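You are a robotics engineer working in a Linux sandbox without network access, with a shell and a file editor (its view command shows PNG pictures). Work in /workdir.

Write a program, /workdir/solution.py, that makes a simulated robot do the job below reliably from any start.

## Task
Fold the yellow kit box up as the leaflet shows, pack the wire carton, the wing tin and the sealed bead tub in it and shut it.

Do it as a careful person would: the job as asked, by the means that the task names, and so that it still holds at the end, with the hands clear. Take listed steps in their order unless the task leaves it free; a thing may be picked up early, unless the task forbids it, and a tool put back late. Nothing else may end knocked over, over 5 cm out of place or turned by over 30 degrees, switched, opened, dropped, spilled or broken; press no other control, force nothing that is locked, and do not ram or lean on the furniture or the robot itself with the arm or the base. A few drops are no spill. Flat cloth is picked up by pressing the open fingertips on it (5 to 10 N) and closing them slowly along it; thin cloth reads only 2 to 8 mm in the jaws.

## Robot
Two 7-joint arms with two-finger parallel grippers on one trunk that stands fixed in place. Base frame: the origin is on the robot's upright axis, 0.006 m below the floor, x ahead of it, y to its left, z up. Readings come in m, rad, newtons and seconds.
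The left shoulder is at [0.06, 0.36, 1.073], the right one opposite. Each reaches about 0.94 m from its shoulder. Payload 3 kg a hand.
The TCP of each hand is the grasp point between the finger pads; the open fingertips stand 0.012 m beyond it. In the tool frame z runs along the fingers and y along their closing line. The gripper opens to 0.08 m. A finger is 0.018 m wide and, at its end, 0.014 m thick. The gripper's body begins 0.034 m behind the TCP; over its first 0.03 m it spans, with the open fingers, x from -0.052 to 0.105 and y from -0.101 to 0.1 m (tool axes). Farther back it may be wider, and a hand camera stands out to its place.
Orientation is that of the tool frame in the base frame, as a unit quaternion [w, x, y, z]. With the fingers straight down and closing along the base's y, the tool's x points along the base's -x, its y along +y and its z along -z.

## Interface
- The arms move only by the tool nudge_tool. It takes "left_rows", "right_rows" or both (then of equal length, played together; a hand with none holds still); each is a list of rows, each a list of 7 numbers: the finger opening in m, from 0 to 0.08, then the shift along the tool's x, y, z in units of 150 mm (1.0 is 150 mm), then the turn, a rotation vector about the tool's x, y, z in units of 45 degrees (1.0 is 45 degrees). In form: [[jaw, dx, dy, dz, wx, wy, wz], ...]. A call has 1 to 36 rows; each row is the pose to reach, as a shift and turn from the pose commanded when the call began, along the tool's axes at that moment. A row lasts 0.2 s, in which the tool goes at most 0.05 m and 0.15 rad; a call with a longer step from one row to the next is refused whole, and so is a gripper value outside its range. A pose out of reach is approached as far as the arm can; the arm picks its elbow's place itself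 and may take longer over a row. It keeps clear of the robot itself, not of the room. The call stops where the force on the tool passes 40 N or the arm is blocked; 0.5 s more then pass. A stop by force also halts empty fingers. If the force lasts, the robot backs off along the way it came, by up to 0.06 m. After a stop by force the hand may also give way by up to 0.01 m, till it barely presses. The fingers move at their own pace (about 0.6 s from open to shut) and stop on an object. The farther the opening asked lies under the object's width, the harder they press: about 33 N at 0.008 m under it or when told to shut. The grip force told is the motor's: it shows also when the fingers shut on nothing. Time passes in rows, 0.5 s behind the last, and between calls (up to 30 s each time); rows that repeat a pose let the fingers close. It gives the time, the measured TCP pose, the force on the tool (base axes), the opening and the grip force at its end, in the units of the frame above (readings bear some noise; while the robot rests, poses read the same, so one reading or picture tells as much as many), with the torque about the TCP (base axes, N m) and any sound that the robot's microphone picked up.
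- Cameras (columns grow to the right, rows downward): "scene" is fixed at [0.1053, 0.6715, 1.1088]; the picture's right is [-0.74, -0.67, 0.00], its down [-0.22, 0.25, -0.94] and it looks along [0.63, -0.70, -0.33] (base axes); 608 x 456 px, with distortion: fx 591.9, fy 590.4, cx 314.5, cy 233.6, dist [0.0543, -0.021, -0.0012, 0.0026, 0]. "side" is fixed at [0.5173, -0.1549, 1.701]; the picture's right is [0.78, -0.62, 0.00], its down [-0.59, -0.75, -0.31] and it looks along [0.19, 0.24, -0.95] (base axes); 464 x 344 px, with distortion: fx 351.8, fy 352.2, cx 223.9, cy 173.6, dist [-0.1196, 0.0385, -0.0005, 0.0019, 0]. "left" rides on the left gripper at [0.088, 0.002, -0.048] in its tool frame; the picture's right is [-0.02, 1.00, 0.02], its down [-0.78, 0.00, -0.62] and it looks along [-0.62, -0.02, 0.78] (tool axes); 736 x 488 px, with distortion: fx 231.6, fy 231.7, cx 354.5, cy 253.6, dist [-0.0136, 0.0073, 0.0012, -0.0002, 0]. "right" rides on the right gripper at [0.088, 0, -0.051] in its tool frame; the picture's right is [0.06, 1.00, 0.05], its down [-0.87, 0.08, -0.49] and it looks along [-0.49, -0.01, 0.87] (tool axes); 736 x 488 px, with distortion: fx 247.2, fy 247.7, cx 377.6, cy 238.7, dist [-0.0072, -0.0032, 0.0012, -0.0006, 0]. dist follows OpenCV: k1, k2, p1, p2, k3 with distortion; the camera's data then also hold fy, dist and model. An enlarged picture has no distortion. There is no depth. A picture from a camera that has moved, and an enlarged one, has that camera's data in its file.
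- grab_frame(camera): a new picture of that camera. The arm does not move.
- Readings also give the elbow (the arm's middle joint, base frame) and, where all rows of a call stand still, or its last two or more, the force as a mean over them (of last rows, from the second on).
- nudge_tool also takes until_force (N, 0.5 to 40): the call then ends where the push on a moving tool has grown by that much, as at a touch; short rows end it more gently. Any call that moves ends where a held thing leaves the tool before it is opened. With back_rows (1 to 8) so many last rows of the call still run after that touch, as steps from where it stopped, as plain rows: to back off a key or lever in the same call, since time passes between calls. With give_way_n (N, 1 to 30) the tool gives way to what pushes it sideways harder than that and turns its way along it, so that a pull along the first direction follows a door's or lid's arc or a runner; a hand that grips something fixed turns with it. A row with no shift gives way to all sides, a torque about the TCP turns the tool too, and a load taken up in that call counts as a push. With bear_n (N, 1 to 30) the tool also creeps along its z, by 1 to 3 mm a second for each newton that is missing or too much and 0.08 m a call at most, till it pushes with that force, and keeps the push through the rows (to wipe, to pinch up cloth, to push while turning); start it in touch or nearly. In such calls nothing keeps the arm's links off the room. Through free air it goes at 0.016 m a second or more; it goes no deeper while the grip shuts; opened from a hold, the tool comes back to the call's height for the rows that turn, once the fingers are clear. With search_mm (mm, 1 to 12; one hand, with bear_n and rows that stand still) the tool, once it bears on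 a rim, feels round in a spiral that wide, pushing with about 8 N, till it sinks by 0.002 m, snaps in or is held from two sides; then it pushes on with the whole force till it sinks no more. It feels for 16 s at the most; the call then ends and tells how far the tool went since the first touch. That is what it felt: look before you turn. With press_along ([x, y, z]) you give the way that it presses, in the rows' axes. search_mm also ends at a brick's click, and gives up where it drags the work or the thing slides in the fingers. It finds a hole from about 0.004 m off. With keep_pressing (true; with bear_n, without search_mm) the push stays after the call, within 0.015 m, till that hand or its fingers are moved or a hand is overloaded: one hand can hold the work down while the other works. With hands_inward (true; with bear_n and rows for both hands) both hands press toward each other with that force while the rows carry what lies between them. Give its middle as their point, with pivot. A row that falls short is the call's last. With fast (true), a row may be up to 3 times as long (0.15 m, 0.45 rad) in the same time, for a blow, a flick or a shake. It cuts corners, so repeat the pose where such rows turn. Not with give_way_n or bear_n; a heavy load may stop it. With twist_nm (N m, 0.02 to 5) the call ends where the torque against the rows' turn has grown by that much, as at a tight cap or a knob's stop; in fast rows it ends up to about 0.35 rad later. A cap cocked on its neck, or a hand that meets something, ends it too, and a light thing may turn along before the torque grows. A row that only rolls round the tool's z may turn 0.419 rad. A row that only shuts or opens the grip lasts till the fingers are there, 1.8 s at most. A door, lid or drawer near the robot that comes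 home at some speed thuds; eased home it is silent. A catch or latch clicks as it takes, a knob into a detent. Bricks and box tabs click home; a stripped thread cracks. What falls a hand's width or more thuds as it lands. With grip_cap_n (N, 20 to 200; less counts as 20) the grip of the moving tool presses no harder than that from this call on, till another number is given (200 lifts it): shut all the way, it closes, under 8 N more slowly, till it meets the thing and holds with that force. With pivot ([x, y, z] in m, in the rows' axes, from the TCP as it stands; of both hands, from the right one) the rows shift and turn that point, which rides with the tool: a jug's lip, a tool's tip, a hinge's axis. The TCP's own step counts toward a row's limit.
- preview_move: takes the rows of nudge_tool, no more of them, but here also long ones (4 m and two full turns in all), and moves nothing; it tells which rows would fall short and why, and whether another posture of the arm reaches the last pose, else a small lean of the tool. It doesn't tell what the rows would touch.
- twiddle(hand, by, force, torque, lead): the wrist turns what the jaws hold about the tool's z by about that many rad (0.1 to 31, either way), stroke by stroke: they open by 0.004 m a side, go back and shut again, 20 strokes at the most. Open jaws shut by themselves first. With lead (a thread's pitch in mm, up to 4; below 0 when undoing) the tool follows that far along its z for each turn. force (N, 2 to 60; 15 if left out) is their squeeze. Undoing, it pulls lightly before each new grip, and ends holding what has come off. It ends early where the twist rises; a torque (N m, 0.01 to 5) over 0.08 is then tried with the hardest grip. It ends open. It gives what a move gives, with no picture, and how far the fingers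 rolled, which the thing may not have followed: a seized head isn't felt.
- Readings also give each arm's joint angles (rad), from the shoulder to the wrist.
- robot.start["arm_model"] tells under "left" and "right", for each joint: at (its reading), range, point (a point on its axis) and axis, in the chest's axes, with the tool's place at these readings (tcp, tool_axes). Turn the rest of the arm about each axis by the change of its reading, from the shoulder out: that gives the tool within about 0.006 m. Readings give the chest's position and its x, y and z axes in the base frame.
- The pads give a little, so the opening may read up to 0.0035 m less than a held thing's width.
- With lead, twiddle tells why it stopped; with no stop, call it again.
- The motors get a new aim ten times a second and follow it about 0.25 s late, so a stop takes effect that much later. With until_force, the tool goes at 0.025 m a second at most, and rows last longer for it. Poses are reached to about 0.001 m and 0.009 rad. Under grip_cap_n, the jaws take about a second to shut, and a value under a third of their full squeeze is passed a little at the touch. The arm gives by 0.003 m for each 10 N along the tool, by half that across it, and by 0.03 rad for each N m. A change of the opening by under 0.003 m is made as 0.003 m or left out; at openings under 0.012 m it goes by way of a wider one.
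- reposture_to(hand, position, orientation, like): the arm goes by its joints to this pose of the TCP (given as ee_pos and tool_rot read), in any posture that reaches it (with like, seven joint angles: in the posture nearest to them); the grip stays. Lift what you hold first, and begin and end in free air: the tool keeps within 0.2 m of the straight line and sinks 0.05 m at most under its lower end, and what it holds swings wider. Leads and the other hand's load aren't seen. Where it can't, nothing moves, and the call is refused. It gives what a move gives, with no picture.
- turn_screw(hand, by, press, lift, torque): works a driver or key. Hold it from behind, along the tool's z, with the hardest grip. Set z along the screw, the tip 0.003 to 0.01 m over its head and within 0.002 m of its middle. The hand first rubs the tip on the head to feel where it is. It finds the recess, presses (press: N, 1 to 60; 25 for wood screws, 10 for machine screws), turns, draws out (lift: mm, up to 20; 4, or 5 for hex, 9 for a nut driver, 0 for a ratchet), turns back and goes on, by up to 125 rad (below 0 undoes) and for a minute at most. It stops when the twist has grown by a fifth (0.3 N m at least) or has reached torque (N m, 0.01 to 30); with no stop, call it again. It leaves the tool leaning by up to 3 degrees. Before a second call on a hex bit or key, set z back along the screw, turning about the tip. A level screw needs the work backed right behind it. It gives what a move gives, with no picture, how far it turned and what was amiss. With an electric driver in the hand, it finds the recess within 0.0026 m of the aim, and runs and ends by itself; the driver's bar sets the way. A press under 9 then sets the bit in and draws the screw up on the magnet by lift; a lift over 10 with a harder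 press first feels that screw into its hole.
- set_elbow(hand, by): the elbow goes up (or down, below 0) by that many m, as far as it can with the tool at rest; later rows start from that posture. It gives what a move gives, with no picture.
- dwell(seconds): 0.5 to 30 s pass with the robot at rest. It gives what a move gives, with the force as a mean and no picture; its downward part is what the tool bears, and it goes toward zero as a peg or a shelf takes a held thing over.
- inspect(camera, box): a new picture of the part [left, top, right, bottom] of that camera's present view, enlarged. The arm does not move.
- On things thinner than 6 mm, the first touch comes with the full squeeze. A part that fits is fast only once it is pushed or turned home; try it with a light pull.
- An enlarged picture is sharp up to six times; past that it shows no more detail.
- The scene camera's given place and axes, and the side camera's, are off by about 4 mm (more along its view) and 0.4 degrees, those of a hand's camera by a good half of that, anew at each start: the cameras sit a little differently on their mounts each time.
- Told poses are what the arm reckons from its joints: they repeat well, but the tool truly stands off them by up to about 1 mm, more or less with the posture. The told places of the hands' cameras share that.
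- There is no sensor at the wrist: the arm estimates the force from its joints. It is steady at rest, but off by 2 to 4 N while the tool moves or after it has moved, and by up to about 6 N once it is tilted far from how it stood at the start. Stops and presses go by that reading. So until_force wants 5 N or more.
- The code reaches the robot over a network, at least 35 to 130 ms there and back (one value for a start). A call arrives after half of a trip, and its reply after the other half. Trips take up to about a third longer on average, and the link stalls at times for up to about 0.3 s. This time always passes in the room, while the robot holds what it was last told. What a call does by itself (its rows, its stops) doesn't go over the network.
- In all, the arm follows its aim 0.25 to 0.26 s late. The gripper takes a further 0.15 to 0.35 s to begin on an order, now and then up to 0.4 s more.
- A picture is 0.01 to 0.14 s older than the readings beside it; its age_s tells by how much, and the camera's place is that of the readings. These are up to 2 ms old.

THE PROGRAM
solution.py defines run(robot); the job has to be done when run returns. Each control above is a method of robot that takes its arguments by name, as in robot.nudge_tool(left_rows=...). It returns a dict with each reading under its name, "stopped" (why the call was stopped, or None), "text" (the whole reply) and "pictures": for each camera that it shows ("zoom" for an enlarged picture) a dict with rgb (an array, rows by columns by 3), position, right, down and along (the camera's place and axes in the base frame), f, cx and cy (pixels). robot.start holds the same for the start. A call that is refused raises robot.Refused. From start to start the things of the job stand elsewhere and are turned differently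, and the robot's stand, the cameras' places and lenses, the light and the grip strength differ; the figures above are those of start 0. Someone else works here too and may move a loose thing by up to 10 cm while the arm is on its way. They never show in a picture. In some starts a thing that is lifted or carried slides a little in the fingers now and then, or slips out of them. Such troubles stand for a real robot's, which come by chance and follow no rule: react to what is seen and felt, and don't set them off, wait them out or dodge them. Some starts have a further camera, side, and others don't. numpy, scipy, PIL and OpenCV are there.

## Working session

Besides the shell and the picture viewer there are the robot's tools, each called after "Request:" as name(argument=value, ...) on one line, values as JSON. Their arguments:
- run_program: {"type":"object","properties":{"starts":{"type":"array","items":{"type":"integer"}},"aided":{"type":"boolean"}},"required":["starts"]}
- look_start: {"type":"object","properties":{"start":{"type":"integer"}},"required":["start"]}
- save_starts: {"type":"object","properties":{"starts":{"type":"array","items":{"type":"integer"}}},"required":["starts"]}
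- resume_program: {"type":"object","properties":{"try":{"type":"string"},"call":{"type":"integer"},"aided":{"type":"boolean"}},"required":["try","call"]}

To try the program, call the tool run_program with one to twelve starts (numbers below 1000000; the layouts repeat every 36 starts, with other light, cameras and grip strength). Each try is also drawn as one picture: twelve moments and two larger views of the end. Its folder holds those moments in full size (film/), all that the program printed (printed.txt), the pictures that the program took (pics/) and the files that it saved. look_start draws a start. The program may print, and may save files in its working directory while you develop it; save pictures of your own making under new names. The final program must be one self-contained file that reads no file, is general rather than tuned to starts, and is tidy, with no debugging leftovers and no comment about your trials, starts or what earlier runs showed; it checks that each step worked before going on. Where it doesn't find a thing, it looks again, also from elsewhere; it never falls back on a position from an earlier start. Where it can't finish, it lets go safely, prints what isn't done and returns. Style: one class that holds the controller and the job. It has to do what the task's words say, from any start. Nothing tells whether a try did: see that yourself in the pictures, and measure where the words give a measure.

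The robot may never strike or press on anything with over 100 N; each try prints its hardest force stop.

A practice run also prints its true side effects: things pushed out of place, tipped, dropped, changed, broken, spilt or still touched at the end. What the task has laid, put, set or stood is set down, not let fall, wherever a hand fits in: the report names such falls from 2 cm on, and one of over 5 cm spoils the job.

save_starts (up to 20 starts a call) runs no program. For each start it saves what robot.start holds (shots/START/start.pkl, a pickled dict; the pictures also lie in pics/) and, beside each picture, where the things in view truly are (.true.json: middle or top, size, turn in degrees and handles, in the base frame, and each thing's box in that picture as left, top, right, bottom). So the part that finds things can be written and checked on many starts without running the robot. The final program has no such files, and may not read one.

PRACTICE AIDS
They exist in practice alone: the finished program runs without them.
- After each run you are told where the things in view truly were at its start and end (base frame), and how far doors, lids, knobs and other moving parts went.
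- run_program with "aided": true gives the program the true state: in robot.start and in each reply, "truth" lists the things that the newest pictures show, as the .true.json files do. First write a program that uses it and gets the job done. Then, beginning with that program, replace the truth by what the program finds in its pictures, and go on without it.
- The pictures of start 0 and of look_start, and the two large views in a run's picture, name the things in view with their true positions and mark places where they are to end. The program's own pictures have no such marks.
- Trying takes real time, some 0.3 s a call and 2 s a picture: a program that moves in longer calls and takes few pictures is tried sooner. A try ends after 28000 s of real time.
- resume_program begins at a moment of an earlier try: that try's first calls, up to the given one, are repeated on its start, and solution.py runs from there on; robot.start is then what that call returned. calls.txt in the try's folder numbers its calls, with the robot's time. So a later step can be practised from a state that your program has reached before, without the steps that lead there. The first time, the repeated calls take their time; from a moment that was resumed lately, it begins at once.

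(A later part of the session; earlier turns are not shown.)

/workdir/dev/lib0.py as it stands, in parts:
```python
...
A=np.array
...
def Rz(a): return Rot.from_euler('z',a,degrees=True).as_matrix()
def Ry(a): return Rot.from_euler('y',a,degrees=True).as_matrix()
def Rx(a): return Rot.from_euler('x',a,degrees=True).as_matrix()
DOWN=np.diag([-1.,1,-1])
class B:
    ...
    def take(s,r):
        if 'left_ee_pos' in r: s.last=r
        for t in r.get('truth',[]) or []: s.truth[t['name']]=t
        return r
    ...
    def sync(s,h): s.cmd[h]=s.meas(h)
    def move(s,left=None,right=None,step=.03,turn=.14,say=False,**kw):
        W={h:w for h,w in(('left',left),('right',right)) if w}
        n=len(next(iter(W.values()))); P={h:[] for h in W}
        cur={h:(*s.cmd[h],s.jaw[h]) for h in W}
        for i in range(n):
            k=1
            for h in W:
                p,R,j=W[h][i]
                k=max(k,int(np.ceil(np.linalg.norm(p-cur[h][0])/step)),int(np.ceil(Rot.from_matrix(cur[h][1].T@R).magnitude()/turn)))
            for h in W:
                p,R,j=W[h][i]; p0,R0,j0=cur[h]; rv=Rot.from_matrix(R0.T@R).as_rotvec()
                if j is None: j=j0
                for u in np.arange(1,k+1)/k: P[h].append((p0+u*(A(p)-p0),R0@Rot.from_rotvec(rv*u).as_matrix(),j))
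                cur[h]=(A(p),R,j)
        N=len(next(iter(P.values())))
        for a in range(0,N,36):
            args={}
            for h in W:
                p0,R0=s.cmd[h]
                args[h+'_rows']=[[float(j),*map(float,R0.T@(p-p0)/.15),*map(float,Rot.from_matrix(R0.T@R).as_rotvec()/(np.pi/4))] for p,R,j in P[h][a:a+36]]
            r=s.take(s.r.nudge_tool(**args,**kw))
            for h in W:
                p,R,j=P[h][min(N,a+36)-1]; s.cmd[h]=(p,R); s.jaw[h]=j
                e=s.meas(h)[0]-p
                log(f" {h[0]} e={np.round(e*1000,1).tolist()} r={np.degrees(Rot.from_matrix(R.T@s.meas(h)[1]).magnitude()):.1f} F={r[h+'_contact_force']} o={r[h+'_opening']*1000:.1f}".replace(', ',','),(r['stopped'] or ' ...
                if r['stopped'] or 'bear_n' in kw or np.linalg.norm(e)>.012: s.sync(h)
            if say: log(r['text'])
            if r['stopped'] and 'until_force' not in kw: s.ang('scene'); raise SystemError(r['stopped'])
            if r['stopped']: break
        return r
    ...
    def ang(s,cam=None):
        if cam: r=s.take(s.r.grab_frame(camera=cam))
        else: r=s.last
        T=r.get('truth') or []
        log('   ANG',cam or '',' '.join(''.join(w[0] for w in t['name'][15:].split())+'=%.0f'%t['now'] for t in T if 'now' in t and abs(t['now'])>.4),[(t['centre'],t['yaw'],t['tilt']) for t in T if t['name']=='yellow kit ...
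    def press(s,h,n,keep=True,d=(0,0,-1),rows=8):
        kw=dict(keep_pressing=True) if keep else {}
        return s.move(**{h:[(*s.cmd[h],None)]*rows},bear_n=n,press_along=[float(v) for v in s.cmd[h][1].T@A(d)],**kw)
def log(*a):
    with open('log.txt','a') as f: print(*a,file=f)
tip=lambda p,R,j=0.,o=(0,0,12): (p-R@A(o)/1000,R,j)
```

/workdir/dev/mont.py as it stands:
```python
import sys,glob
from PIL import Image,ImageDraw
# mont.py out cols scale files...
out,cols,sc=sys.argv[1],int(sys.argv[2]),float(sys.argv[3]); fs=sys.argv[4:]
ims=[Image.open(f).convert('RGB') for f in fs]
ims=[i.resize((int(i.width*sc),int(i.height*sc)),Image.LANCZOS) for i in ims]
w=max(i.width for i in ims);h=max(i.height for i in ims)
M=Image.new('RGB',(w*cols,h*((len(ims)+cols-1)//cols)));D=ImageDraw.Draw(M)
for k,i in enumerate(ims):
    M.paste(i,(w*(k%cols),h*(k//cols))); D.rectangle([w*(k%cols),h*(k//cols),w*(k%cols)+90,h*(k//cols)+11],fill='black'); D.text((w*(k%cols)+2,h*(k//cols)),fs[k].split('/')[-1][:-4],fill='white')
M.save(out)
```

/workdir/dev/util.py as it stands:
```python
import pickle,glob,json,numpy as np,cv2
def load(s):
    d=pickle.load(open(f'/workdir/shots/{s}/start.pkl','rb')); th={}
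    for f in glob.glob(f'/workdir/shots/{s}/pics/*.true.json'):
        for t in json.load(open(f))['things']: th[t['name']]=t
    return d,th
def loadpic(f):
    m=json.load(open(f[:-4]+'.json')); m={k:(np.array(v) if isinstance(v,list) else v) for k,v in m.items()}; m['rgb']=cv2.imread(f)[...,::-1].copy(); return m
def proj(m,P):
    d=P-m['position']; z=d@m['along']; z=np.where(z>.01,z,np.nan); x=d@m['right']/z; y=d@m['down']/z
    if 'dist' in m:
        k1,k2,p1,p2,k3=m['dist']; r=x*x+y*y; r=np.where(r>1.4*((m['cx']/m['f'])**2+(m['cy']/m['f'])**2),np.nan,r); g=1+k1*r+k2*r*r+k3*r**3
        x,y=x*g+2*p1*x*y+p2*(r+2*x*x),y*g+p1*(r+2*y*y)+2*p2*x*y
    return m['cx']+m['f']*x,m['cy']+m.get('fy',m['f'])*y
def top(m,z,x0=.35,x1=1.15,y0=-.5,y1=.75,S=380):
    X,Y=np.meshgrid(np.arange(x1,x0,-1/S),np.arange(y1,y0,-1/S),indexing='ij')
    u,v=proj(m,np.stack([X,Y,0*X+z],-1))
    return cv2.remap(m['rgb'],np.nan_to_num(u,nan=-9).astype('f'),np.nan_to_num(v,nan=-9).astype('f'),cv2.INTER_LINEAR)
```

View /workdir/runs/012_start16/film.png

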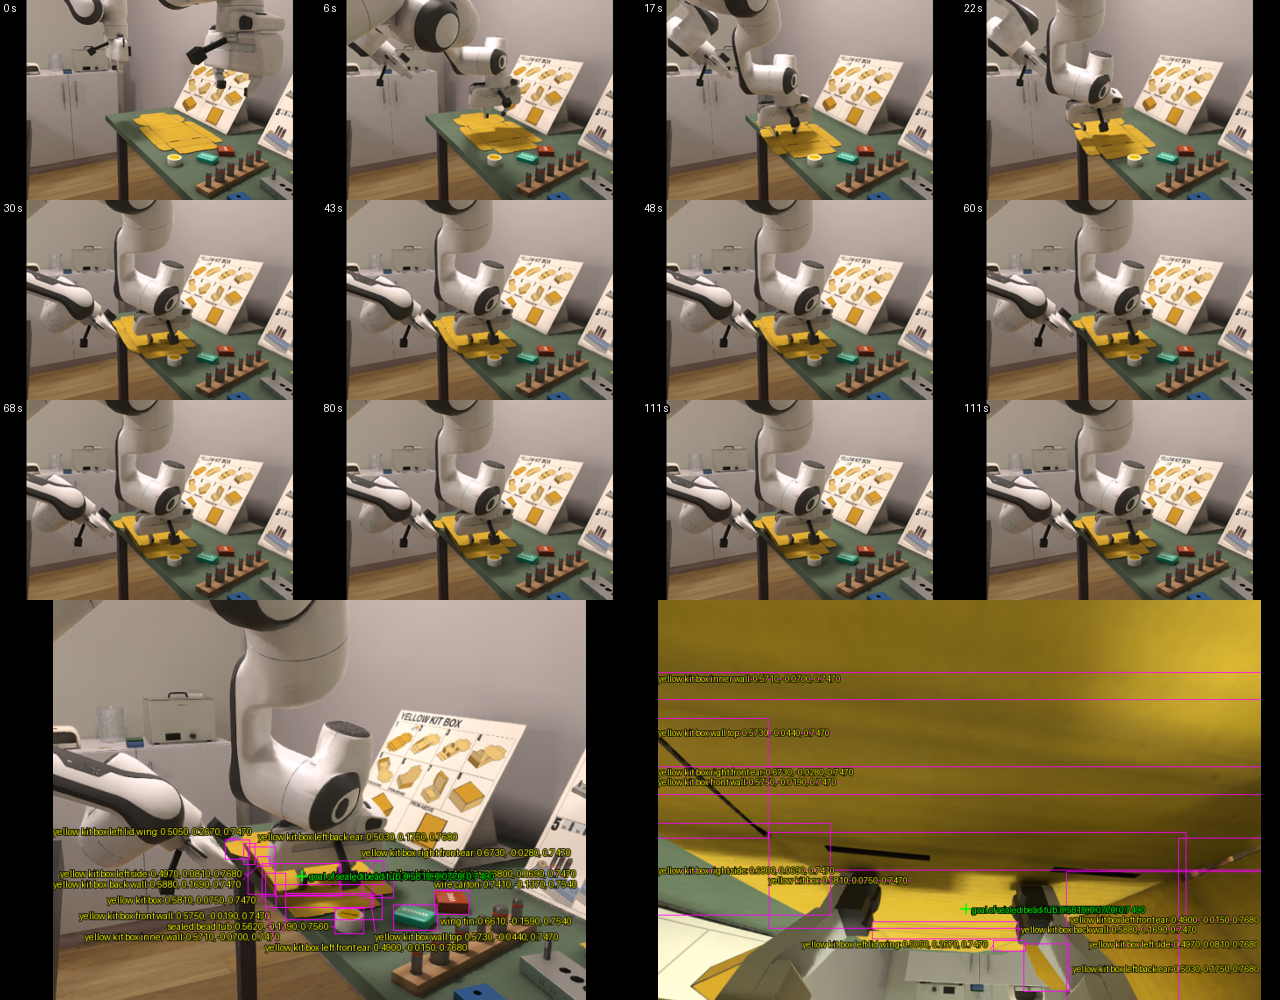

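```bash
cd /workdir; tail -12 runs/012_start16/calls.txt
```

```text
30 50.3 s nudge_tool
31 52.7 s nudge_tool
32 54.4 s nudge_tool
33 57.0 s nudge_tool
34 59.8 s nudge_tool
35 61.4 s nudge_tool
36 64.5 s nudge_tool
37 67.7 s nudge_tool
38 69.3 s nudge_tool
39 80.0 s dwell
40 110.6 s dwell
41 110.7 s grab_frame
```

```bash
cd /workdir
cat > dev/e5.py <<'E'
def run(robot):
    b=B(robot); b.ang('right'); t=b.truth['yellow kit box']; c=A(t['centre']); Q=Rz(t['yaw'])
    W=lambda x,y,z: c+Q@A([x,y,z-1.5])/1000
    RR=Q@Rx(20)@Rz(90)@DOWN; RL=Q@Ry(-45)@DOWN
    b.move(left=[tip(W(-140,40,70),RL,0,(-9,0,12))],right=[tip(W(15,-50,12),RR,.06,(9,0,12))]); b.sync('right')
    RL=Q@Rz(-90)@DOWN
    b.move(left=[tip(W(-130,50,70),RL)],right=[tip(W(30,-50,7),RR,.04,(9,0,12))])
    b.press('right',20)
    def P(a,r=36): a=np.radians(a); return tip(W(-76.5-r*np.cos(a)-1.5*np.sin(a)-14,50,1.5+r*np.sin(a)-1.5*np.cos(a)),RL)
    for z,wait in ((16,0),(10,0),(7,0),(7,10),(4,0)):
        path=[P(a) for a in (55,70,85,100,115,130)]+[tip(W(-48,50,22),RL),tip(W(-34,50,z+3),RL),tip(W(-28,50,z),RL)]
        b.move(left=path,step=.01); b.ang()
        if wait: b.take(robot.dwell(seconds=wait))
        b.move(left=path[-2::-1],step=.01); b.ang()
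    b.ang('right')
    b.move(left=[tip(W(-110,50,60),RL),tip(W(-40,50,60),RL),tip(W(-40,50,34),RL)])
    for x in (-70,-78,-86):
        b.move(left=[tip(W(x,50,30),RL)],step=.01); b.ang()
        b.move(left=[tip(W(-40,50,30),RL)],step=.01); b.ang()
E
cat dev/lib0.py dev/e5.py > solution.py
```

```text
(no output)
```

Request:
resume_program(try="012_start16", call=21, aided=true)

```text
start 16: the program ran to its end; ended at 93 s after 23 calls; force stops 0; side effects: kit box is still touched; picture: runs/013_start16/film.png
truly, at the start (base frame, m): yellow kit box middle [0.682, 0.075, 0.747], turned -1.0 degrees; wire carton middle [0.741, -0.137, 0.754], turned 63.0 degrees; yellow kit box inside top [0.682, 0.077, 0.749], turned -1.0 degrees; wing tin middle [0.661, -0.159, 0.754], turned 122.0 degrees; sealed bead tub middle [0.562, -0.139, 0.756], turned 136.0 degrees; round punch middle [0.571, -0.302, 0.774], turned -73.0 degrees; round punch middle [0.612, -0.29, 0.774], turned -73.0 degrees; round punch middle [0.654, -0.277, 0.774], turned -73.0 degrees; yellow kit box left back ear middle [0.585, 0.171, 0.747], turned to 0.0 degrees (shut 90.0, open 0.0); yellow kit box left lid wing middle [0.597, 0.263, 0.747], turned to 0.0 degrees (shut 90.0, open 0.0); round punch middle [0.695, -0.265, 0.774], turned -73.0 degrees; guide plate middle [0.609, -0.454, 0.753], turned -91.0 degrees; punch stand middle [0.674, -0.271, 0.753], turned -73.0 degrees; round punch middle [0.736, -0.253, 0.774], turned -73.0 degrees; cutter die middle [0.721, -0.437, 0.771], turned -97.0 degrees; yellow kit box left side middle [0.582, 0.077, 0.747], turned to -0.0 degrees (shut 90.0, open 0.0)
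truly, at the end (base frame, m): yellow kit box middle [0.583, 0.076, 0.747], turned -5.0 degrees; wire carton middle [0.741, -0.137, 0.754], turned 63.0 degrees; yellow kit box inside top [0.583, 0.078, 0.749], turned -5.0 degrees; wing tin middle [0.661, -0.159, 0.754], turned 122.0 degrees; sealed bead tub middle [0.562, -0.139, 0.756], turned 136.0 degrees; yellow kit box front wall middle [0.575, -0.018, 0.747], turned to 0.1 degrees (shut 90.0, open 0.0); yellow kit box back wall middle [0.59, 0.17, 0.747], turned to 0.0 degrees (shut 90.0, open 0.0); yellow kit box left back ear middle [0.493, 0.177, 0.756], turned to 0.0 degrees (shut 90.0, open 0.0); yellow kit box left side middle [0.485, 0.084, 0.756], turned to 23.0 degrees (shut 90.0, open 0.0); yellow kit box wall top middle [0.573, -0.044, 0.747], turned to -0.0 degrees (shut 90.0, open 0.0); yellow kit box right side middle [0.681, 0.068, 0.747], turned to 0.0 degrees (shut 90.0, open 0.0); yellow kit box right front ear middle [0.673, -0.028, 0.747], turned to 0.1 degrees (shut 90.0, open 0.0); yellow kit box inner wall middle [0.571, -0.069, 0.747], turned to -0.0 degrees (shut 90.0, open 0.0); yellow kit box left front ear middle [0.478, -0.013, 0.756], turned to 0.0 degrees (shut 90.0, open 0.0); yellow kit box lid middle [0.597, 0.259, 0.747], turned to -0.0 degrees (shut 90.0, open 0.0); yellow kit box left lid wing middle [0.509, 0.269, 0.747], turned to 0.0 degrees (shut 90.0, open 0.0)
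truly, parts that move: yellow kit box left back ear turns from 90 (shut) to 0 (open) degrees: 0 at the start, 0 to 0 on the way, 0 at the end; yellow kit box left lid wing turns from 90 (shut) to 0 (open) degrees: 0 at the start, 0 to 0 on the way, 0 at the end; yellow kit box left side turns from 90 (shut) to 0 (open) degrees: -0 at the start, -0 to 53.3 on the way, 23 at the end; yellow kit box back wall turns from 90 (shut) to 0 (open) degrees: -0 at the start, -0.2 to -0 on the way, 0 at the end; yellow kit box right side turns from 90 (shut) to 0 (open) degrees: -0 at the start, -0 to -0 on the way, 0 at the end; yellow kit box right back ear turns from 90 (shut) to 0 (open) degrees: 0 at the start, 0 to 0 on the way, 0 at the end; yellow kit box front wall turns from 90 (shut) to 0 (open) degrees: -0 at the start, -0 to 0.1 on the way, 0.1 at the end; yellow kit box wall top turns from 90 (shut) to 0 (open) degrees: -0 at the start, -0 to -0 on the way, -0 at the end
```

```bash
/workdir/dev/L
```

```text
runs/013_start16 09:33:58
   ANG right ls=53 [([0.58, 0.076, 0.747], -4.0, 0)]
 l e=[1.4,-0.2,0.9] r=0.3 F=[0.6,1.8,1.4] o=0.0 
 r e=[-2.5,-0.4,-8.7] r=0.7 F=[-0.7,0.6,2.6] o=59.8 
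 l e=[1.6,-0.7,1.0] r=0.4 F=[1.1,0.3,-0.3] o=0.0 
 r e=[0.2,-0.5,-0.8] r=0.1 F=[-0.9,0.0,-0.4] o=40.1 
 r e=[1.3,0.0,-4.2] r=0.2 F=[-5.3,-2.7,19.9] o=39.8 
 l e=[-4.7,0.2,3.8] r=0.5 F=[-0.3,-0.1,0.8] o=0.0  left hand out of reach, approached as far as the arm can: row 16 (row 16: the arm would meet the other arm; short by 0.007 m and 0.0 rad)
   ANG  ls=23 [([0.582, 0.076, 0.747], -5.0, 0)]
 l e=[-4.6,-0.0,3.5] r=0.5 F=[0.7,0.8,0.3] o=0.0 
   ANG  ls=23 [([0.582, 0.076, 0.747], -5.0, 0)]
 l e=[-10.8,0.1,6.5] r=0.3 F=[0.5,0.8,0.2] o=0.0  left hand out of reach, approached as far as the arm can: row 12 (row 12: the arm would meet the other arm; short by 0.006 m and 0.0 rad)
   ANG  ls=23 [([0.582, 0.076, 0.747], -5.0, 0)]
 l e=[73.4,-5.7,-13.5] r=0.3 F=[0.6,0.8,0.1] o=0.0  left hand out of reach, approached as far as the arm can: row 1 (row 1: the arm would meet the other arm; short by 0.006 m and 0.0 rad)
   ANG  ls=23 [([0.582, 0.076, 0.747], -5.0, 0)]
 l e=[-11.4,1.5,8.4] r=0.1 F=[0.2,0.0,-1.0] o=0.0  left hand out of reach, approached as far as the arm can: row 18 (row 18: the arm would meet the other arm; short by 0.008 m and 0.0 rad)
   ANG  ls=23 [([0.582, 0.076, 0.747], -5.0, 0)]
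 l e=[72.7,-4.6,-14.6] r=0.1 F=[0.3,0.0,-1.0] o=0.0  left hand out of reach, approached as far as the arm can: row 1 (row 1: the arm would meet the other arm; short by 0.008 m and 0.0 rad)
   ANG  ls=23 [([0.582, 0.076, 0.747], -5.0, 0)]
 l e=[-11.9,0.5,8.3] r=0.3 F=[-0.1,1.4,0.1] o=0.0  left hand out of reach, approached as far as the arm can: row 18 (row 18: the arm would meet the other arm; short by 0.008 m and 0.0 rad)
   ANG  ls=23 [([0.582, 0.076, 0.747], -5.0, 0)]
 l e=[72.2,-5.5,-14.7] r=0.3 F=[-0.2,1.5,-0.1] o=0.0  left hand out of reach, approached as far as the arm can: row 1 (row 1: the arm would meet the other arm; short by 0.008 m and 0.0 rad)
   ANG  ls=23 [([0.582, 0.076, 0.747], -5.0, 0)]
 l e=[-15.4,1.9,12.7] r=0.2 F=[0.5,1.3,-1.1] o=0.0  left hand out of reach, approached as far as the arm can: row 18 (row 18: the arm would meet the other arm; short by 0.007 m and 0.0 rad)
   ANG  ls=23 [([0.582, 0.076, 0.747], -5.0, 0)]
 l e=[68.7,-4.0,-13.3] r=0.2 F=[0.2,1.3,-1.0] o=0.0  left hand out of reach, approached as far as the arm can: row 1 (row 1: the arm would meet the other arm; short by 0.007 m and 0.0 rad)
   ANG  ls=23 [([0.582, 0.076, 0.747], -5.0, 0)]
   ANG right ls=23 [([0.582, 0.076, 0.747], -5.0, 0)]
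 l e=[0.1,-0.6,-0.5] r=0.2 F=[1.2,0.7,1.4] o=0.0 
 l e=[-0.2,-0.8,0.1] r=0.2 F=[1.6,-0.7,-0.1] o=0.0 
   ANG  ls=23 [([0.582, 0.076, 0.747], -5.0, 0)]
 l e=[-0.3,-0.9,0.1] r=0.0 F=[0.2,1.5,-0.4] o=0.0 
   ANG  ls=23 [([0.582, 0.076, 0.747], -5.0, 0)]
 l e=[0.0,-0.1,-0.4] r=0.2 F=[0.0,0.0,1.2] o=0.0 
   ANG  ls=23 [([0.582, 0.076, 0.747], -5.0, 0)]
 l e=[0.0,-0.3,-0.4] r=0.2 F=[0.0,-0.1,0.5] o=0.0 
   ANG  ls=23 [([0.582, 0.076, 0.747], -5.0, 0)]
 l e=[0.3,-0.4,0.2] r=0.3 F=[0.4,0.0,1.0] o=0.0 
   ANG  ls=23 [([0.582, 0.076, 0.747], -5.0, 0)]
 l e=[0.2,-0.4,-0.6] r=0.3 F=[0.4,0.9,0.4] o=0.0 
   ANG  ls=23 [([0.583, 0.076, 0.747], -5.0, 0)]
```

```bash
cd /workdir; python3 - <<'E'
s=open('dev/e5.py').read()
s=s.replace("RL=Q@Rz(-90)@DOWN","RL=Q@Rx(-15)@Rz(-90)@DOWN; tp=lambda p,R:tip(p,R,0,(9,0,12))")
i=s.index("    b.press('right',20)")
s=s[:i]+s[i:].replace("tip(","tp(")
s=s.replace("tip(W(15,-50,12)","tip(W(15,-50,22)")
s=s.replace("((16,0),(10,0),(7,0),(7,10),(4,0))","((16,0),(8,0),(8,10),(4,0))")
open('dev/e5.py','w').write(s)
s=open('dev/lib0.py').read()
s=s.replace("            if r['stopped'] and 'until","            if 'out of reach' in r['text']: s.ang('scene'); raise SystemError('reach')\n            if r['stopped'] and 'until")
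open('dev/lib0.py','w').write(s)
E
cat dev/lib0.py dev/e5.py > solution.py
```

```text
(no output)
```

Request:
resume_program(try="012_start16", call=37, aided=true)

```text
start 16: the program crashed; ended at 86 s after 8 calls; force stops 1, the hardest at 40 N; side effects: kit box is still touched; kit box left side is still touched; picture: runs/014_start16/film.png
truly, at the start (base frame, m): yellow kit box middle [0.682, 0.075, 0.747], turned -1.0 degrees; wire carton middle [0.741, -0.137, 0.754], turned 63.0 degrees; yellow kit box inside top [0.682, 0.077, 0.749], turned -1.0 degrees; wing tin middle [0.661, -0.159, 0.754], turned 122.0 degrees; sealed bead tub middle [0.562, -0.139, 0.756], turned 136.0 degrees; round punch middle [0.571, -0.302, 0.774], turned -73.0 degrees; round punch middle [0.612, -0.29, 0.774], turned -73.0 degrees; round punch middle [0.654, -0.277, 0.774], turned -73.0 degrees; yellow kit box left back ear middle [0.585, 0.171, 0.747], turned to 0.0 degrees (shut 90.0, open 0.0); yellow kit box left lid wing middle [0.597, 0.263, 0.747], turned to 0.0 degrees (shut 90.0, open 0.0); round punch middle [0.695, -0.265, 0.774], turned -73.0 degrees; guide plate middle [0.609, -0.454, 0.753], turned -91.0 degrees; punch stand middle [0.674, -0.271, 0.753], turned -73.0 degrees; round punch middle [0.736, -0.253, 0.774], turned -73.0 degrees; cutter die middle [0.721, -0.437, 0.771], turned -97.0 degrees; yellow kit box left side middle [0.582, 0.077, 0.747], turned to -0.0 degrees (shut 90.0, open 0.0)
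truly, at the end (base frame, m): yellow kit box middle [0.608, 0.074, 0.747], turned -19.0 degrees; wire carton middle [0.741, -0.137, 0.754], turned 63.0 degrees; yellow kit box inside top [0.608, 0.075, 0.749], turned -19.0 degrees; wing tin middle [0.661, -0.159, 0.754], turned 122.0 degrees; sealed bead tub middle [0.562, -0.139, 0.756], turned 136.0 degrees; yellow kit box left side middle [0.554, 0.092, 0.759], turned to 148.0 degrees (shut 90.0, open 0.0); yellow kit box front wall middle [0.578, -0.016, 0.747], turned to 0.3 degrees (shut 90.0, open 0.0); yellow kit box left back ear middle [0.574, 0.179, 0.772], turned to -35.8 degrees (shut 90.0, open 0.0); yellow kit box wall top middle [0.57, -0.04, 0.747], turned to -0.0 degrees (shut 90.0, open 0.0); yellow kit box right side middle [0.702, 0.042, 0.747], turned to 0.1 degrees (shut 90.0, open 0.0); yellow kit box right front ear middle [0.671, -0.05, 0.747], turned to 0.1 degrees (shut 90.0, open 0.0); yellow kit box back wall middle [0.638, 0.163, 0.747], turned to 0.0 degrees (shut 90.0, open 0.0); yellow kit box left front ear middle [0.516, 0.008, 0.773], turned to -35.6 degrees (shut 90.0, open 0.0); yellow kit box inner wall middle [0.561, -0.064, 0.747], turned to -0.0 degrees (shut 90.0, open 0.0); yellow kit box right back ear middle [0.732, 0.131, 0.747], turned to 0.2 degrees (shut 90.0, open 0.0); yellow kit box left lid wing middle [0.583, 0.278, 0.747], turned to 0.0 degrees (shut 90.0, open 0.0)
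truly, parts that move: yellow kit box left back ear turns from 90 (shut) to 0 (open) degrees: 0 at the start, -35.8 to 0 on the way, -35.8 at the end; yellow kit box left lid wing turns from 90 (shut) to 0 (open) degrees: 0 at the start, 0 to 0 on the way, 0 at the end; yellow kit box left side turns from 90 (shut) to 0 (open) degrees: -0 at the start, -0 to 148.2 on the way, 148 at the end; yellow kit box front wall turns from 90 (shut) to 0 (open) degrees: 0.1 at the start, 0.1 to 0.3 on the way, 0.3 at the end; yellow kit box wall top turns from 90 (shut) to 0 (open) degrees: -0 at the start, -0 to -0 on the way, -0 at the end; yellow kit box right side turns from 90 (shut) to 0 (open) degrees: 0 at the start, 0 to 0.1 on the way, 0.1 at the end; yellow kit box right front ear turns from 90 (shut) to 0 (open) degrees: 0.1 at the start, 0.1 to 0.1 on the way, 0.1 at the end; yellow kit box inner wall turns from 90 (shut) to 0 (open) degrees: -0 at the start, -0 to -0 on the way, -0 at the end
Traceback (most recent call last):
  File "solution.py", line 78, in run
    b.move(left=path,step=.01); b.ang()
    ~~~~~~^^^^^^^^^^^^^^^^^^^^
  File "solution.py", line 51, in move
    if r['stopped'] and 'until_force' not in kw: s.ang('scene'); raise SystemError(r['stopped'])
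                                                                 ^^^^^^^^^^^^^^^^^^^^^^^^^^^^^^^
SystemError: stopped in row 12 (right hand): the force on the tool passed its limit at 40 N (the readings are from after the stop); the commanded pose is now the measured one
```

```bash
/workdir/dev/L
```

```text
runs/014_start16 09:35:22
   ANG right ls=69 [([0.582, 0.075, 0.747], -4.0, 0)]
 l e=[0.7,-0.2,-0.5] r=0.2 F=[-0.3,2.1,1.3] o=0.0 
 r e=[-5.5,-0.3,-11.6] r=0.4 F=[-1.6,-0.1,0.0] o=59.8 
 l e=[0.8,0.5,-0.2] r=0.2 F=[1.5,-1.0,-0.7] o=0.0 
 r e=[0.8,0.4,0.5] r=0.3 F=[-1.5,0.1,-0.1] o=40.1 
 r e=[1.8,0.7,-4.2] r=0.2 F=[-5.5,-2.5,19.6] o=40.1 
 l e=[-1.7,1.8,4.5] r=0.5 F=[-12.3,4.1,12.9] o=0.0 
   ANG  ls=148 lbe=-30 lfe=-31 [([0.599, 0.073, 0.747], -14.0, 0)]
 l e=[0.5,0.1,0.1] r=0.2 F=[1.7,-1.9,1.4] o=0.0 
   ANG  ls=79 lbe=-16 lfe=-16 [([0.599, 0.074, 0.747], -14.0, 0)]
 l e=[-1.3,1.3,7.8] r=0.4 F=[-2.2,-0.5,9.4] o=0.0 stopped in row 12 (right hand): the force on the tool passed its limit at 40 N (the readin
   ANG scene ls=148 lbe=-36 lfe=-36 [([0.608, 0.074, 0.747], -19.0, 0)]
```

```bash
cd /workdir
cat > dev/e6.py <<'E'
def run(robot):
    b=B(robot); t=b.truth['yellow kit box']; c=A(t['centre']); Q=Rz(t['yaw'])
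    W=lambda x,y,z: c+Q@A([x,y,z-1.5])/1000
    RR=Rz(65)@Ry(-29)@DOWN; RL=Q@Rz(-20)@Ry(-45)@DOWN; o=(-9,0,12)
    b.move(left=[tip(W(-140,210,60),RL,0,o)],right=[tip(W(30,124,40),RR,0,(9,0,12))])
    b.move(right=[tip(W(30,124,7),RR,0,(9,0,12))])
    b.press('right',25)
    def P(a,r=29): a=np.radians(a); return W(-72-r*np.cos(a)-1.5*np.sin(a)-5,210,1.5+r*np.sin(a)-1.5*np.cos(a))
    b.move(left=[tip(p,RL,0,o) for p in (W(-130,210,-20),W(-105,210,-20),W(-105,210,10))]); b.ang('left')
    for a in (60,100):
        b.move(left=[tip(P(u),RL,0,o) for u in range(30,a+1,10)]); b.ang()
        b.move(left=[tip(W(-125,210,18),RL,0,o)],step=.01); b.ang()
        b.move(left=[tip(p,RL,0,o) for p in (W(-130,210,-20),W(-105,210,-20),W(-105,210,10))])
    b.move(left=[tip(W(-135,215,50),RL,0,o)])
    RL=Q@Rx(-20)@Rz(-90)@DOWN; tp=lambda p:tip(p,RL,0,(9,0,12))
    def P(a,r=28): a=np.radians(a); return tp(W(-72-r*np.cos(a)-1.5*np.sin(a)-14,220,1.5+r*np.sin(a)-1.5*np.cos(a)))
    b.move(left=[tp(W(-130,220,50)),tp(W(-130,220,15))]); b.ang('left')
    for z,wait in ((14,0),(7,0),(3,0),(2,8)):
        t=b.truth['yellow kit box']; c=A(t['centre']); Q=Rz(t['yaw'])
        path=[P(a) for a in (35,55,70,85,100,115,130)]+[tp(W(-52,220,18)),tp(W(-42,220,z+3)),tp(W(-38,220,z))]
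        b.move(left=path,step=.01); b.ang()
        if wait: b.take(robot.dwell(seconds=wait))
        b.move(left=path[-2::-1],step=.01); b.ang()
E
cat dev/lib0.py dev/e6.py > solution.py
```

```text
(no output)
```

Request:
run_program(starts=[12,9,3], aided=true)

```text
start 12: the program ran to its end; ended at 60 s after 23 calls; force stops 0; side effects: kit box back is still touched; kit box lid is still touched; picture: runs/015_start12/film.png
truly, at the start (base frame, m): yellow kit box middle [0.701, 0.07, 0.743], turned 21.0 degrees; wire carton middle [0.639, -0.14, 0.75], turned 105.0 degrees; yellow kit box inside top [0.701, 0.072, 0.744], turned 21.0 degrees; wing tin middle [0.695, -0.225, 0.75], turned 57.0 degrees; sealed bead tub middle [0.831, -0.208, 0.751], turned 134.0 degrees; round punch middle [0.623, -0.342, 0.772], turned -85.0 degrees; yellow kit box left back ear middle [0.575, 0.121, 0.743], turned to 0.0 degrees (shut 90.0, open 0.0); round punch middle [0.669, -0.338, 0.772], turned -85.0 degrees; yellow kit box back wall middle [0.667, 0.158, 0.743], turned to -0.0 degrees (shut 90.0, open 0.0); yellow kit box left side middle [0.609, 0.034, 0.743], turned to 0.0 degrees (shut 90.0, open 0.0); yellow kit box left lid wing middle [0.551, 0.211, 0.743], turned to 0.0 degrees (shut 90.0, open 0.0); yellow kit box lid middle [0.635, 0.241, 0.743], turned to -0.0 degrees (shut 90.0, open 0.0); round punch middle [0.716, -0.334, 0.772], turned -85.0 degrees; yellow kit box right back ear middle [0.759, 0.193, 0.743], turned to 0.0 degrees (shut 90.0, open 0.0); yellow kit box left front ear middle [0.644, -0.056, 0.743], turned to -0.0 degrees (shut 90.0, open 0.0); yellow kit box right side middle [0.794, 0.106, 0.743],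 turned to -0.0 degrees (shut 90.0, open 0.0)
truly, at the end (base frame, m): yellow kit box middle [0.703, 0.071, 0.743], turned 20.0 degrees; wire carton middle [0.639, -0.14, 0.75], turned 105.0 degrees; yellow kit box inside top [0.702, 0.073, 0.745], turned 20.0 degrees; wing tin middle [0.695, -0.225, 0.75], turned 57.0 degrees; sealed bead tub middle [0.831, -0.208, 0.751], turned 134.0 degrees; yellow kit box back wall middle [0.671, 0.16, 0.743], turned to -0.1 degrees (shut 90.0, open 0.0); yellow kit box left lid wing middle [0.576, 0.224, 0.759], turned to 103.3 degrees (shut 90.0, open 0.0); yellow kit box lid middle [0.642, 0.244, 0.743], turned to 0.1 degrees (shut 90.0, open 0.0); yellow kit box right back ear middle [0.765, 0.193, 0.743], turned to 0.0 degrees (shut 90.0, open 0.0); yellow kit box right lid wing middle [0.724, 0.277, 0.743], turned to 0.2 degrees (shut 90.0, open 0.0); yellow kit box left back ear middle [0.578, 0.127, 0.743], turned to -0.0 degrees (shut 90.0, open 0.0); yellow kit box lid flap middle [0.613, 0.324, 0.743], turned to 0.1 degrees (shut 90.0, open 0.0); yellow kit box right side middle [0.796, 0.105, 0.743], turned to 0.0 degrees (shut 90.0, open 0.0); yellow kit box left side middle [0.609, 0.038, 0.743], turned to 0.0 degrees (shut 90.0, open 0.0); yellow kit box front wall middle [0.734, -0.017, 0.743], turned to 0.0 degrees (shut 90.0, open 0.0); yellow kit box right front ear middle [0.829, 0.013, 0.743], turned to 0.0 degrees (shut 90.0, open 0.0)
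truly, parts that move: yellow kit box left back ear turns from 90 (shut) to 0 (open) degrees: 0 at the start, 0 to 0 on the way, -0 at the end; yellow kit box back wall turns from 90 (shut) to 0 (open) degrees: -0 at the start, -0.1 to -0 on the way, -0.1 at the end; yellow kit box left side turns from 90 (shut) to 0 (open) degrees: 0 at the start, 0 to 0 on the way, 0 at the end; yellow kit box left lid wing turns from 90 (shut) to 0 (open) degrees: 0 at the start, 0 to 172 on the way, 103.3 at the end; yellow kit box lid turns from 90 (shut) to 0 (open) degrees: -0 at the start, -0 to 4.3 on the way, 0.1 at the end; yellow kit box right back ear turns from 90 (shut) to 0 (open) degrees: 0 at the start, 0 to 0 on the way, 0 at the end; yellow kit box left front ear turns from 90 (shut) to 0 (open) degrees: -0 at the start, -0 to -0 on the way, -0 at the end; yellow kit box right side turns from 90 (shut) to 0 (open) degrees: -0 at the start, -0 to -0 on the way, 0 at the end

start 9: the program crashed; ended at 18 s after 10 calls; force stops 0; side effects: kit box back is still touched; kit box lid is still touched; kit box left dust is still touched; picture: runs/015_start9/film.png
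truly, at the start (base frame, m): yellow kit box middle [0.67, 0.113, 0.744], turned 28.0 degrees; wire carton middle [0.778, -0.162, 0.752], turned -167.0 degrees; yellow kit box inside top [0.669, 0.115, 0.746], turned 28.0 degrees; wing tin middle [0.572, -0.126, 0.751], turned -108.0 degrees; sealed bead tub middle [0.71, -0.147, 0.754], turned 173.0 degrees; yellow kit box lid middle [0.583, 0.275, 0.744], turned to -0.0 degrees (shut 90.0, open 0.0); yellow kit box back wall middle [0.626, 0.196, 0.744], turned to -0.0 degrees (shut 90.0, open 0.0); round punch middle [0.586, -0.235, 0.774], turned -89.0 degrees; yellow kit box right lid wing middle [0.66, 0.319, 0.744], turned to 0.0 degrees (shut 90.0, open 0.0); yellow kit box left lid wing middle [0.504, 0.235, 0.744], turned to 0.0 degrees (shut 90.0, open 0.0); round punch middle [0.634, -0.235, 0.774], turned -89.0 degrees; yellow kit box right back ear middle [0.713, 0.243, 0.744], turned to 0.0 degrees (shut 90.0, open 0.0); yellow kit box left back ear middle [0.539, 0.149, 0.744], turned to 0.0 degrees (shut 90.0, open 0.0); yellow kit box lid flap middle [0.543, 0.349, 0.744], turned to 0.0 degrees (shut 90.0, open 0.0); round punch middle [0.682, -0.234, 0.774], turned -89.0 degrees; round punch middle [0.729, -0.234, 0.774], turned -89.0 degrees
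truly, at the end (base frame, m): yellow kit box middle [0.671, 0.115, 0.745], turned 27.0 degrees; wire carton middle [0.778, -0.162, 0.752], turned -167.0 degrees; yellow kit box inside top [0.67, 0.117, 0.746], turned 27.0 degrees; wing tin middle [0.572, -0.126, 0.751], turned -108.0 degrees; sealed bead tub middle [0.71, -0.147, 0.754], turned 173.0 degrees; yellow kit box left lid wing middle [0.517, 0.246, 0.76], turned to 64.8 degrees (shut 90.0, open 0.0); yellow kit box back wall middle [0.629, 0.199, 0.744], turned to -0.0 degrees (shut 90.0, open 0.0); yellow kit box lid middle [0.589, 0.279, 0.744], turned to 0.1 degrees (shut 90.0, open 0.0); yellow kit box right back ear middle [0.717, 0.243, 0.745], turned to 0.0 degrees (shut 90.0, open 0.0); yellow kit box right lid wing middle [0.667, 0.321, 0.745], turned to 0.2 degrees (shut 90.0, open 0.0); yellow kit box left back ear middle [0.54, 0.154, 0.745], turned to 0.0 degrees (shut 90.0, open 0.0); yellow kit box lid flap middle [0.551, 0.354, 0.745], turned to 0.1 degrees (shut 90.0, open 0.0); yellow kit box right side middle [0.759, 0.159, 0.745], turned to 0.0 degrees (shut 90.0, open 0.0); yellow kit box left side middle [0.582, 0.071, 0.745], turned to 0.0 degrees (shut 90.0, open 0.0); yellow kit box front wall middle [0.713, 0.031, 0.745], turned to 0.0 degrees (shut 90.0, open 0.0); yellow kit box right front ear middle [0.803, 0.073, 0.745], turned to 0.0 degrees (shut 90.0, open 0.0)
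truly, parts that move: yellow kit box lid turns from 90 (shut) to 0 (open) degrees: -0 at the start, -0 to 4.8 on the way, 0.1 at the end; yellow kit box back wall turns from 90 (shut) to 0 (open) degrees: -0 at the start, -0.1 to -0 on the way, -0 at the end; yellow kit box right lid wing turns from 90 (shut) to 0 (open) degrees: 0 at the start, 0 to 0.2 on the way, 0.2 at the end; yellow kit box left lid wing turns from 90 (shut) to 0 (open) degrees: 0 at the start, 0 to 64.8 on the way, 64.8 at the end; yellow kit box right back ear turns from 90 (shut) to 0 (open) degrees: 0 at the start, 0 to 0 on the way, 0 at the end; yellow kit box left back ear turns from 90 (shut) to 0 (open) degrees: 0 at the start, 0 to 0 on the way, 0 at the end; yellow kit box lid flap turns from 90 (shut) to 0 (open) degrees: 0 at the start, 0 to 0.1 on the way, 0.1 at the end; yellow kit box right side turns from 90 (shut) to 0 (open) degrees: -0 at the start, -0 to -0 on the way, 0 at the end
Traceback (most recent call last):
  File "solution.py", line 77, in run
    b.move(left=[tip(P(u),RL,0,o) for u in range(30,a+1,10)]); b.ang()
    ~~~~~~^^^^^^^^^^^^^^^^^^^^^^^^^^^^^^^^^^^^^^^^^^^^^^^^^^^
  File "solution.py", line 50, in move
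    if 'out of reach' in r['text']: s.ang('scene'); raise SystemError('reach')
                                                    ^^^^^^^^^^^^^^^^^^^^^^^^^^
SystemError: reach

start 3: the program crashed; ended at 14 s after 8 calls; force stops 1, the hardest at 40 N; side effects: kit box lid is still touched; picture: runs/015_start3/film.png
truly, at the start (base frame, m): yellow kit box middle [0.677, 0.138, 0.745], turned 31.0 degrees; wire carton middle [0.755, -0.138, 0.753], turned 71.0 degrees; yellow kit box inside top [0.676, 0.14, 0.747], turned 31.0 degrees; wing tin middle [0.616, -0.046, 0.752], turned 16.0 degrees; sealed bead tub middle [0.658, -0.123, 0.753], turned -164.0 degrees; yellow kit box left lid wing middle [0.506, 0.254, 0.745], turned to 0.0 degrees (shut 90.0, open 0.0); yellow kit box left back ear middle [0.544, 0.169, 0.745], turned to 0.0 degrees (shut 90.0, open 0.0); yellow kit box lid middle [0.584, 0.296, 0.745], turned to -0.0 degrees (shut 90.0, open 0.0); yellow kit box lid flap middle [0.541, 0.369, 0.745], turned to 0.0 degrees (shut 90.0, open 0.0); round punch middle [0.651, -0.218, 0.775], turned -92.0 degrees; round punch middle [0.603, -0.216, 0.775], turned -92.0 degrees; yellow kit box back wall middle [0.629, 0.22, 0.745], turned to -0.0 degrees (shut 90.0, open 0.0); round punch middle [0.699, -0.219, 0.775], turned -92.0 degrees; round punch middle [0.746, -0.221, 0.775], turned -92.0 degrees; yellow kit box left side middle [0.591, 0.088, 0.745], turned to 0.0 degrees (shut 90.0, open 0.0); punch stand middle [0.722, -0.22, 0.752], turned -92.0 degrees
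truly, at the end (base frame, m): yellow kit box middle [0.678, 0.14, 0.745], turned 29.0 degrees; wire carton middle [0.755, -0.138, 0.753], turned 71.0 degrees; yellow kit box inside top [0.677, 0.142, 0.747], turned 29.0 degrees; wing tin middle [0.616, -0.046, 0.752], turned 16.0 degrees; yellow kit box back wall middle [0.632, 0.222, 0.745], turned to -0.0 degrees (shut 90.0, open 0.0); yellow kit box left lid wing middle [0.51, 0.259, 0.749], turned to 13.2 degrees (shut 90.0, open 0.0); yellow kit box lid middle [0.588, 0.3, 0.745], turned to 0.0 degrees (shut 90.0, open 0.0); yellow kit box right back ear middle [0.719, 0.27, 0.745], turned to 0.0 degrees (shut 90.0, open 0.0); yellow kit box right lid wing middle [0.665, 0.346, 0.745], turned to 0.2 degrees (shut 90.0, open 0.0); yellow kit box left back ear middle [0.546, 0.173, 0.745], turned to -0.0 degrees (shut 90.0, open 0.0); yellow kit box lid flap middle [0.547, 0.374, 0.745], turned to 0.1 degrees (shut 90.0, open 0.0); yellow kit box right side middle [0.765, 0.189, 0.745], turned to 0.0 degrees (shut 90.0, open 0.0); yellow kit box left side middle [0.592, 0.092, 0.745], turned to 0.0 degrees (shut 90.0, open 0.0); yellow kit box front wall middle [0.724, 0.058, 0.745], turned to 0.0 degrees (shut 90.0, open 0.0); yellow kit box right front ear middle [0.812, 0.104, 0.745], turned to 0.0 degrees (shut 90.0, open 0.0); yellow kit box wall top middle [0.737, 0.036, 0.745], turned to 0.0 degrees (shut 90.0, open 0.0)
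truly, parts that move: yellow kit box left lid wing turns from 90 (shut) to 0 (open) degrees: 0 at the start, 0 to 35.8 on the way, 13.2 at the end; yellow kit box left back ear turns from 90 (shut) to 0 (open) degrees: 0 at the start, 0 to 0 on the way, -0 at the end; yellow kit box lid turns from 90 (shut) to 0 (open) degrees: -0 at the start, -0 to 3.5 on the way, 0 at the end; yellow kit box lid flap turns from 90 (shut) to 0 (open) degrees: 0 at the start, 0 to 0.1 on the way, 0.1 at the end; yellow kit box back wall turns from 90 (shut) to 0 (open) degrees: -0 at the start, -0.1 to -0 on the way, -0 at the end; yellow kit box left side turns from 90 (shut) to 0 (open) degrees: 0 at the start, 0 to 0 on the way, 0 at the end; yellow kit box right back ear turns from 90 (shut) to 0 (open) degrees: 0 at the start, 0 to 0 on the way, 0 at the end; yellow kit box right lid wing turns from 90 (shut) to 0 (open) degrees: 0 at the start, 0 to 0.2 on the way, 0.2 at the end
Traceback (most recent call last):
  File "solution.py", line 78, in run
    b.move(left=[tip(W(-125,210,18),RL,0,o)],step=.01); b.ang()
    ~~~~~~^^^^^^^^^^^^^^^^^^^^^^^^^^^^^^^^^^^^^^^^^^^^
  File "solution.py", line 51, in move
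    if r['stopped'] and 'until_force' not in kw: s.ang('scene'); raise SystemError(r['stopped'])
                                                                 ^^^^^^^^^^^^^^^^^^^^^^^^^^^^^^^
SystemError: stopped in row 3 (right hand): the force on the tool passed its limit at 40 N (the readings are from after the stop); the commanded pose is now the measured one
```

```bash
cd /workdir; for d in $(ls -d runs/* | tail -3); do echo $d; grep -B1 ANG $d/log.txt | grep -v '^--' | cut -c1-150 | paste - - | sed 's/  */ /g'; done
```

```text
runs/015_start12
 l e=[-0.8,-0.4,-0.4] r=0.3 F=[1.2,0.8,-2.1] o=0.0 	 ANG left llw=10 l=4 [([0.703, 0.072, 0.743], 21.0, 0)]
 l e=[-1.9,-0.0,0.2] r=0.3 F=[-3.4,1.0,-2.2] o=0.0 	 ANG llw=39 l=4 [([0.703, 0.072, 0.743], 20.0, 0)]
 l e=[0.2,0.5,-0.1] r=0.1 F=[2.2,0.4,0.9] o=0.0 	 ANG llw=15 [([0.703, 0.072, 0.743], 20.0, 0)]
 l e=[-0.5,-0.6,1.5] r=0.2 F=[-2.1,-0.2,3.7] o=0.0 	 ANG llw=85 [([0.703, 0.072, 0.743], 20.0, 0)]
 l e=[1.1,-0.2,-0.3] r=0.1 F=[2.6,1.2,1.8] o=0.0 	 ANG llw=41 [([0.703, 0.072, 0.743], 20.0, 0)]
 l e=[-0.1,-0.4,-0.3] r=0.2 F=[2.6,0.6,0.7] o=0.0 	 ANG left llw=41 [([0.703, 0.072, 0.743], 20.0, 0)]
 l e=[0.1,-0.1,0.1] r=0.1 F=[0.5,-0.8,1.9] o=0.0 	 ANG llw=162 [([0.703, 0.072, 0.743], 20.0, 0)]
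 l e=[0.1,0.2,0.0] r=0.2 F=[1.9,0.5,1.5] o=0.0 	 ANG llw=84 [([0.703, 0.072, 0.743], 20.0, 0)]
 l e=[-0.8,-0.1,0.8] r=0.3 F=[-1.4,0.6,3.8] o=0.0 	 ANG llw=172 [([0.703, 0.072, 0.743], 20.0, 0)]
 l e=[0.3,-0.2,0.0] r=0.2 F=[1.6,0.7,-1.0] o=0.0 	 ANG llw=91 [([0.703, 0.072, 0.743], 20.0, 0)]
 l e=[-2.7,-0.7,4.0] r=0.3 F=[-11.1,-0.8,12.4] o=0.0 	 ANG llw=172 [([0.703, 0.072, 0.743], 20.0, 0)]
 l e=[0.4,0.1,-0.1] r=0.2 F=[1.3,-0.4,1.4] o=0.0 	 ANG llw=96 [([0.703, 0.072, 0.743], 20.0, 0)]
 l e=[-2.5,-1.2,4.5] r=0.3 F=[-12.3,0.0,16.1] o=0.0 	 ANG llw=172 [([0.703, 0.071, 0.743], 20.0, 0)]
 l e=[-0.1,-0.3,-0.1] r=0.2 F=[1.7,0.7,0.1] o=0.0 	 ANG llw=103 [([0.703, 0.071, 0.743], 20.0, 0)]
runs/015_start3
 l e=[-0.2,0.2,-0.6] r=0.1 F=[-0.6,-3.7,-5.5] o=0.0 	 ANG left llw=9 l=3 [([0.679, 0.141, 0.745], 30.0, 0)]
 l e=[-1.7,0.1,0.1] r=0.2 F=[-5.9,-5.2,-4.3] o=0.0 	 ANG llw=36 l=4 [([0.678, 0.141, 0.745], 29.0, 0)]
 l e=[20.3,11.8,5.6] r=0.2 F=[-1.6,-4.3,-0.5] o=0.0 stopped in row 3 (right hand): the force on the tool passed its limit at 40 N (the reading	 ANG scene llw=13 [([0.678, 0.14, 0.745], 29.0, 0)]
runs/015_start9
 l e=[-0.4,-0.1,-0.7] r=0.2 F=[0.3,-2.6,0.8] o=0.0 	 ANG left llw=10 l=4 [([0.672, 0.115, 0.745], 28.0, 0)]
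 l e=[-2.5,0.0,0.2] r=0.1 F=[-4.8,-2.5,0.5] o=0.0 	 ANG llw=34 l=5 [([0.671, 0.115, 0.745], 27.0, 0)]
 l e=[-0.4,-0.2,0.7] r=0.1 F=[-0.1,-0.4,2.0] o=0.0 	 ANG llw=13 [([0.671, 0.115, 0.745], 27.0, 0)]
 l e=[-9.0,-5.0,0.9] r=0.1 F=[-4.3,-3.6,1.7] o=0.0 left hand out of reach, approached as far as the arm can: row 7 (row 7: the arm would meet the oth	 ANG scene llw=65 [([0.671, 0.115, 0.745], 27.0, 0)]
```

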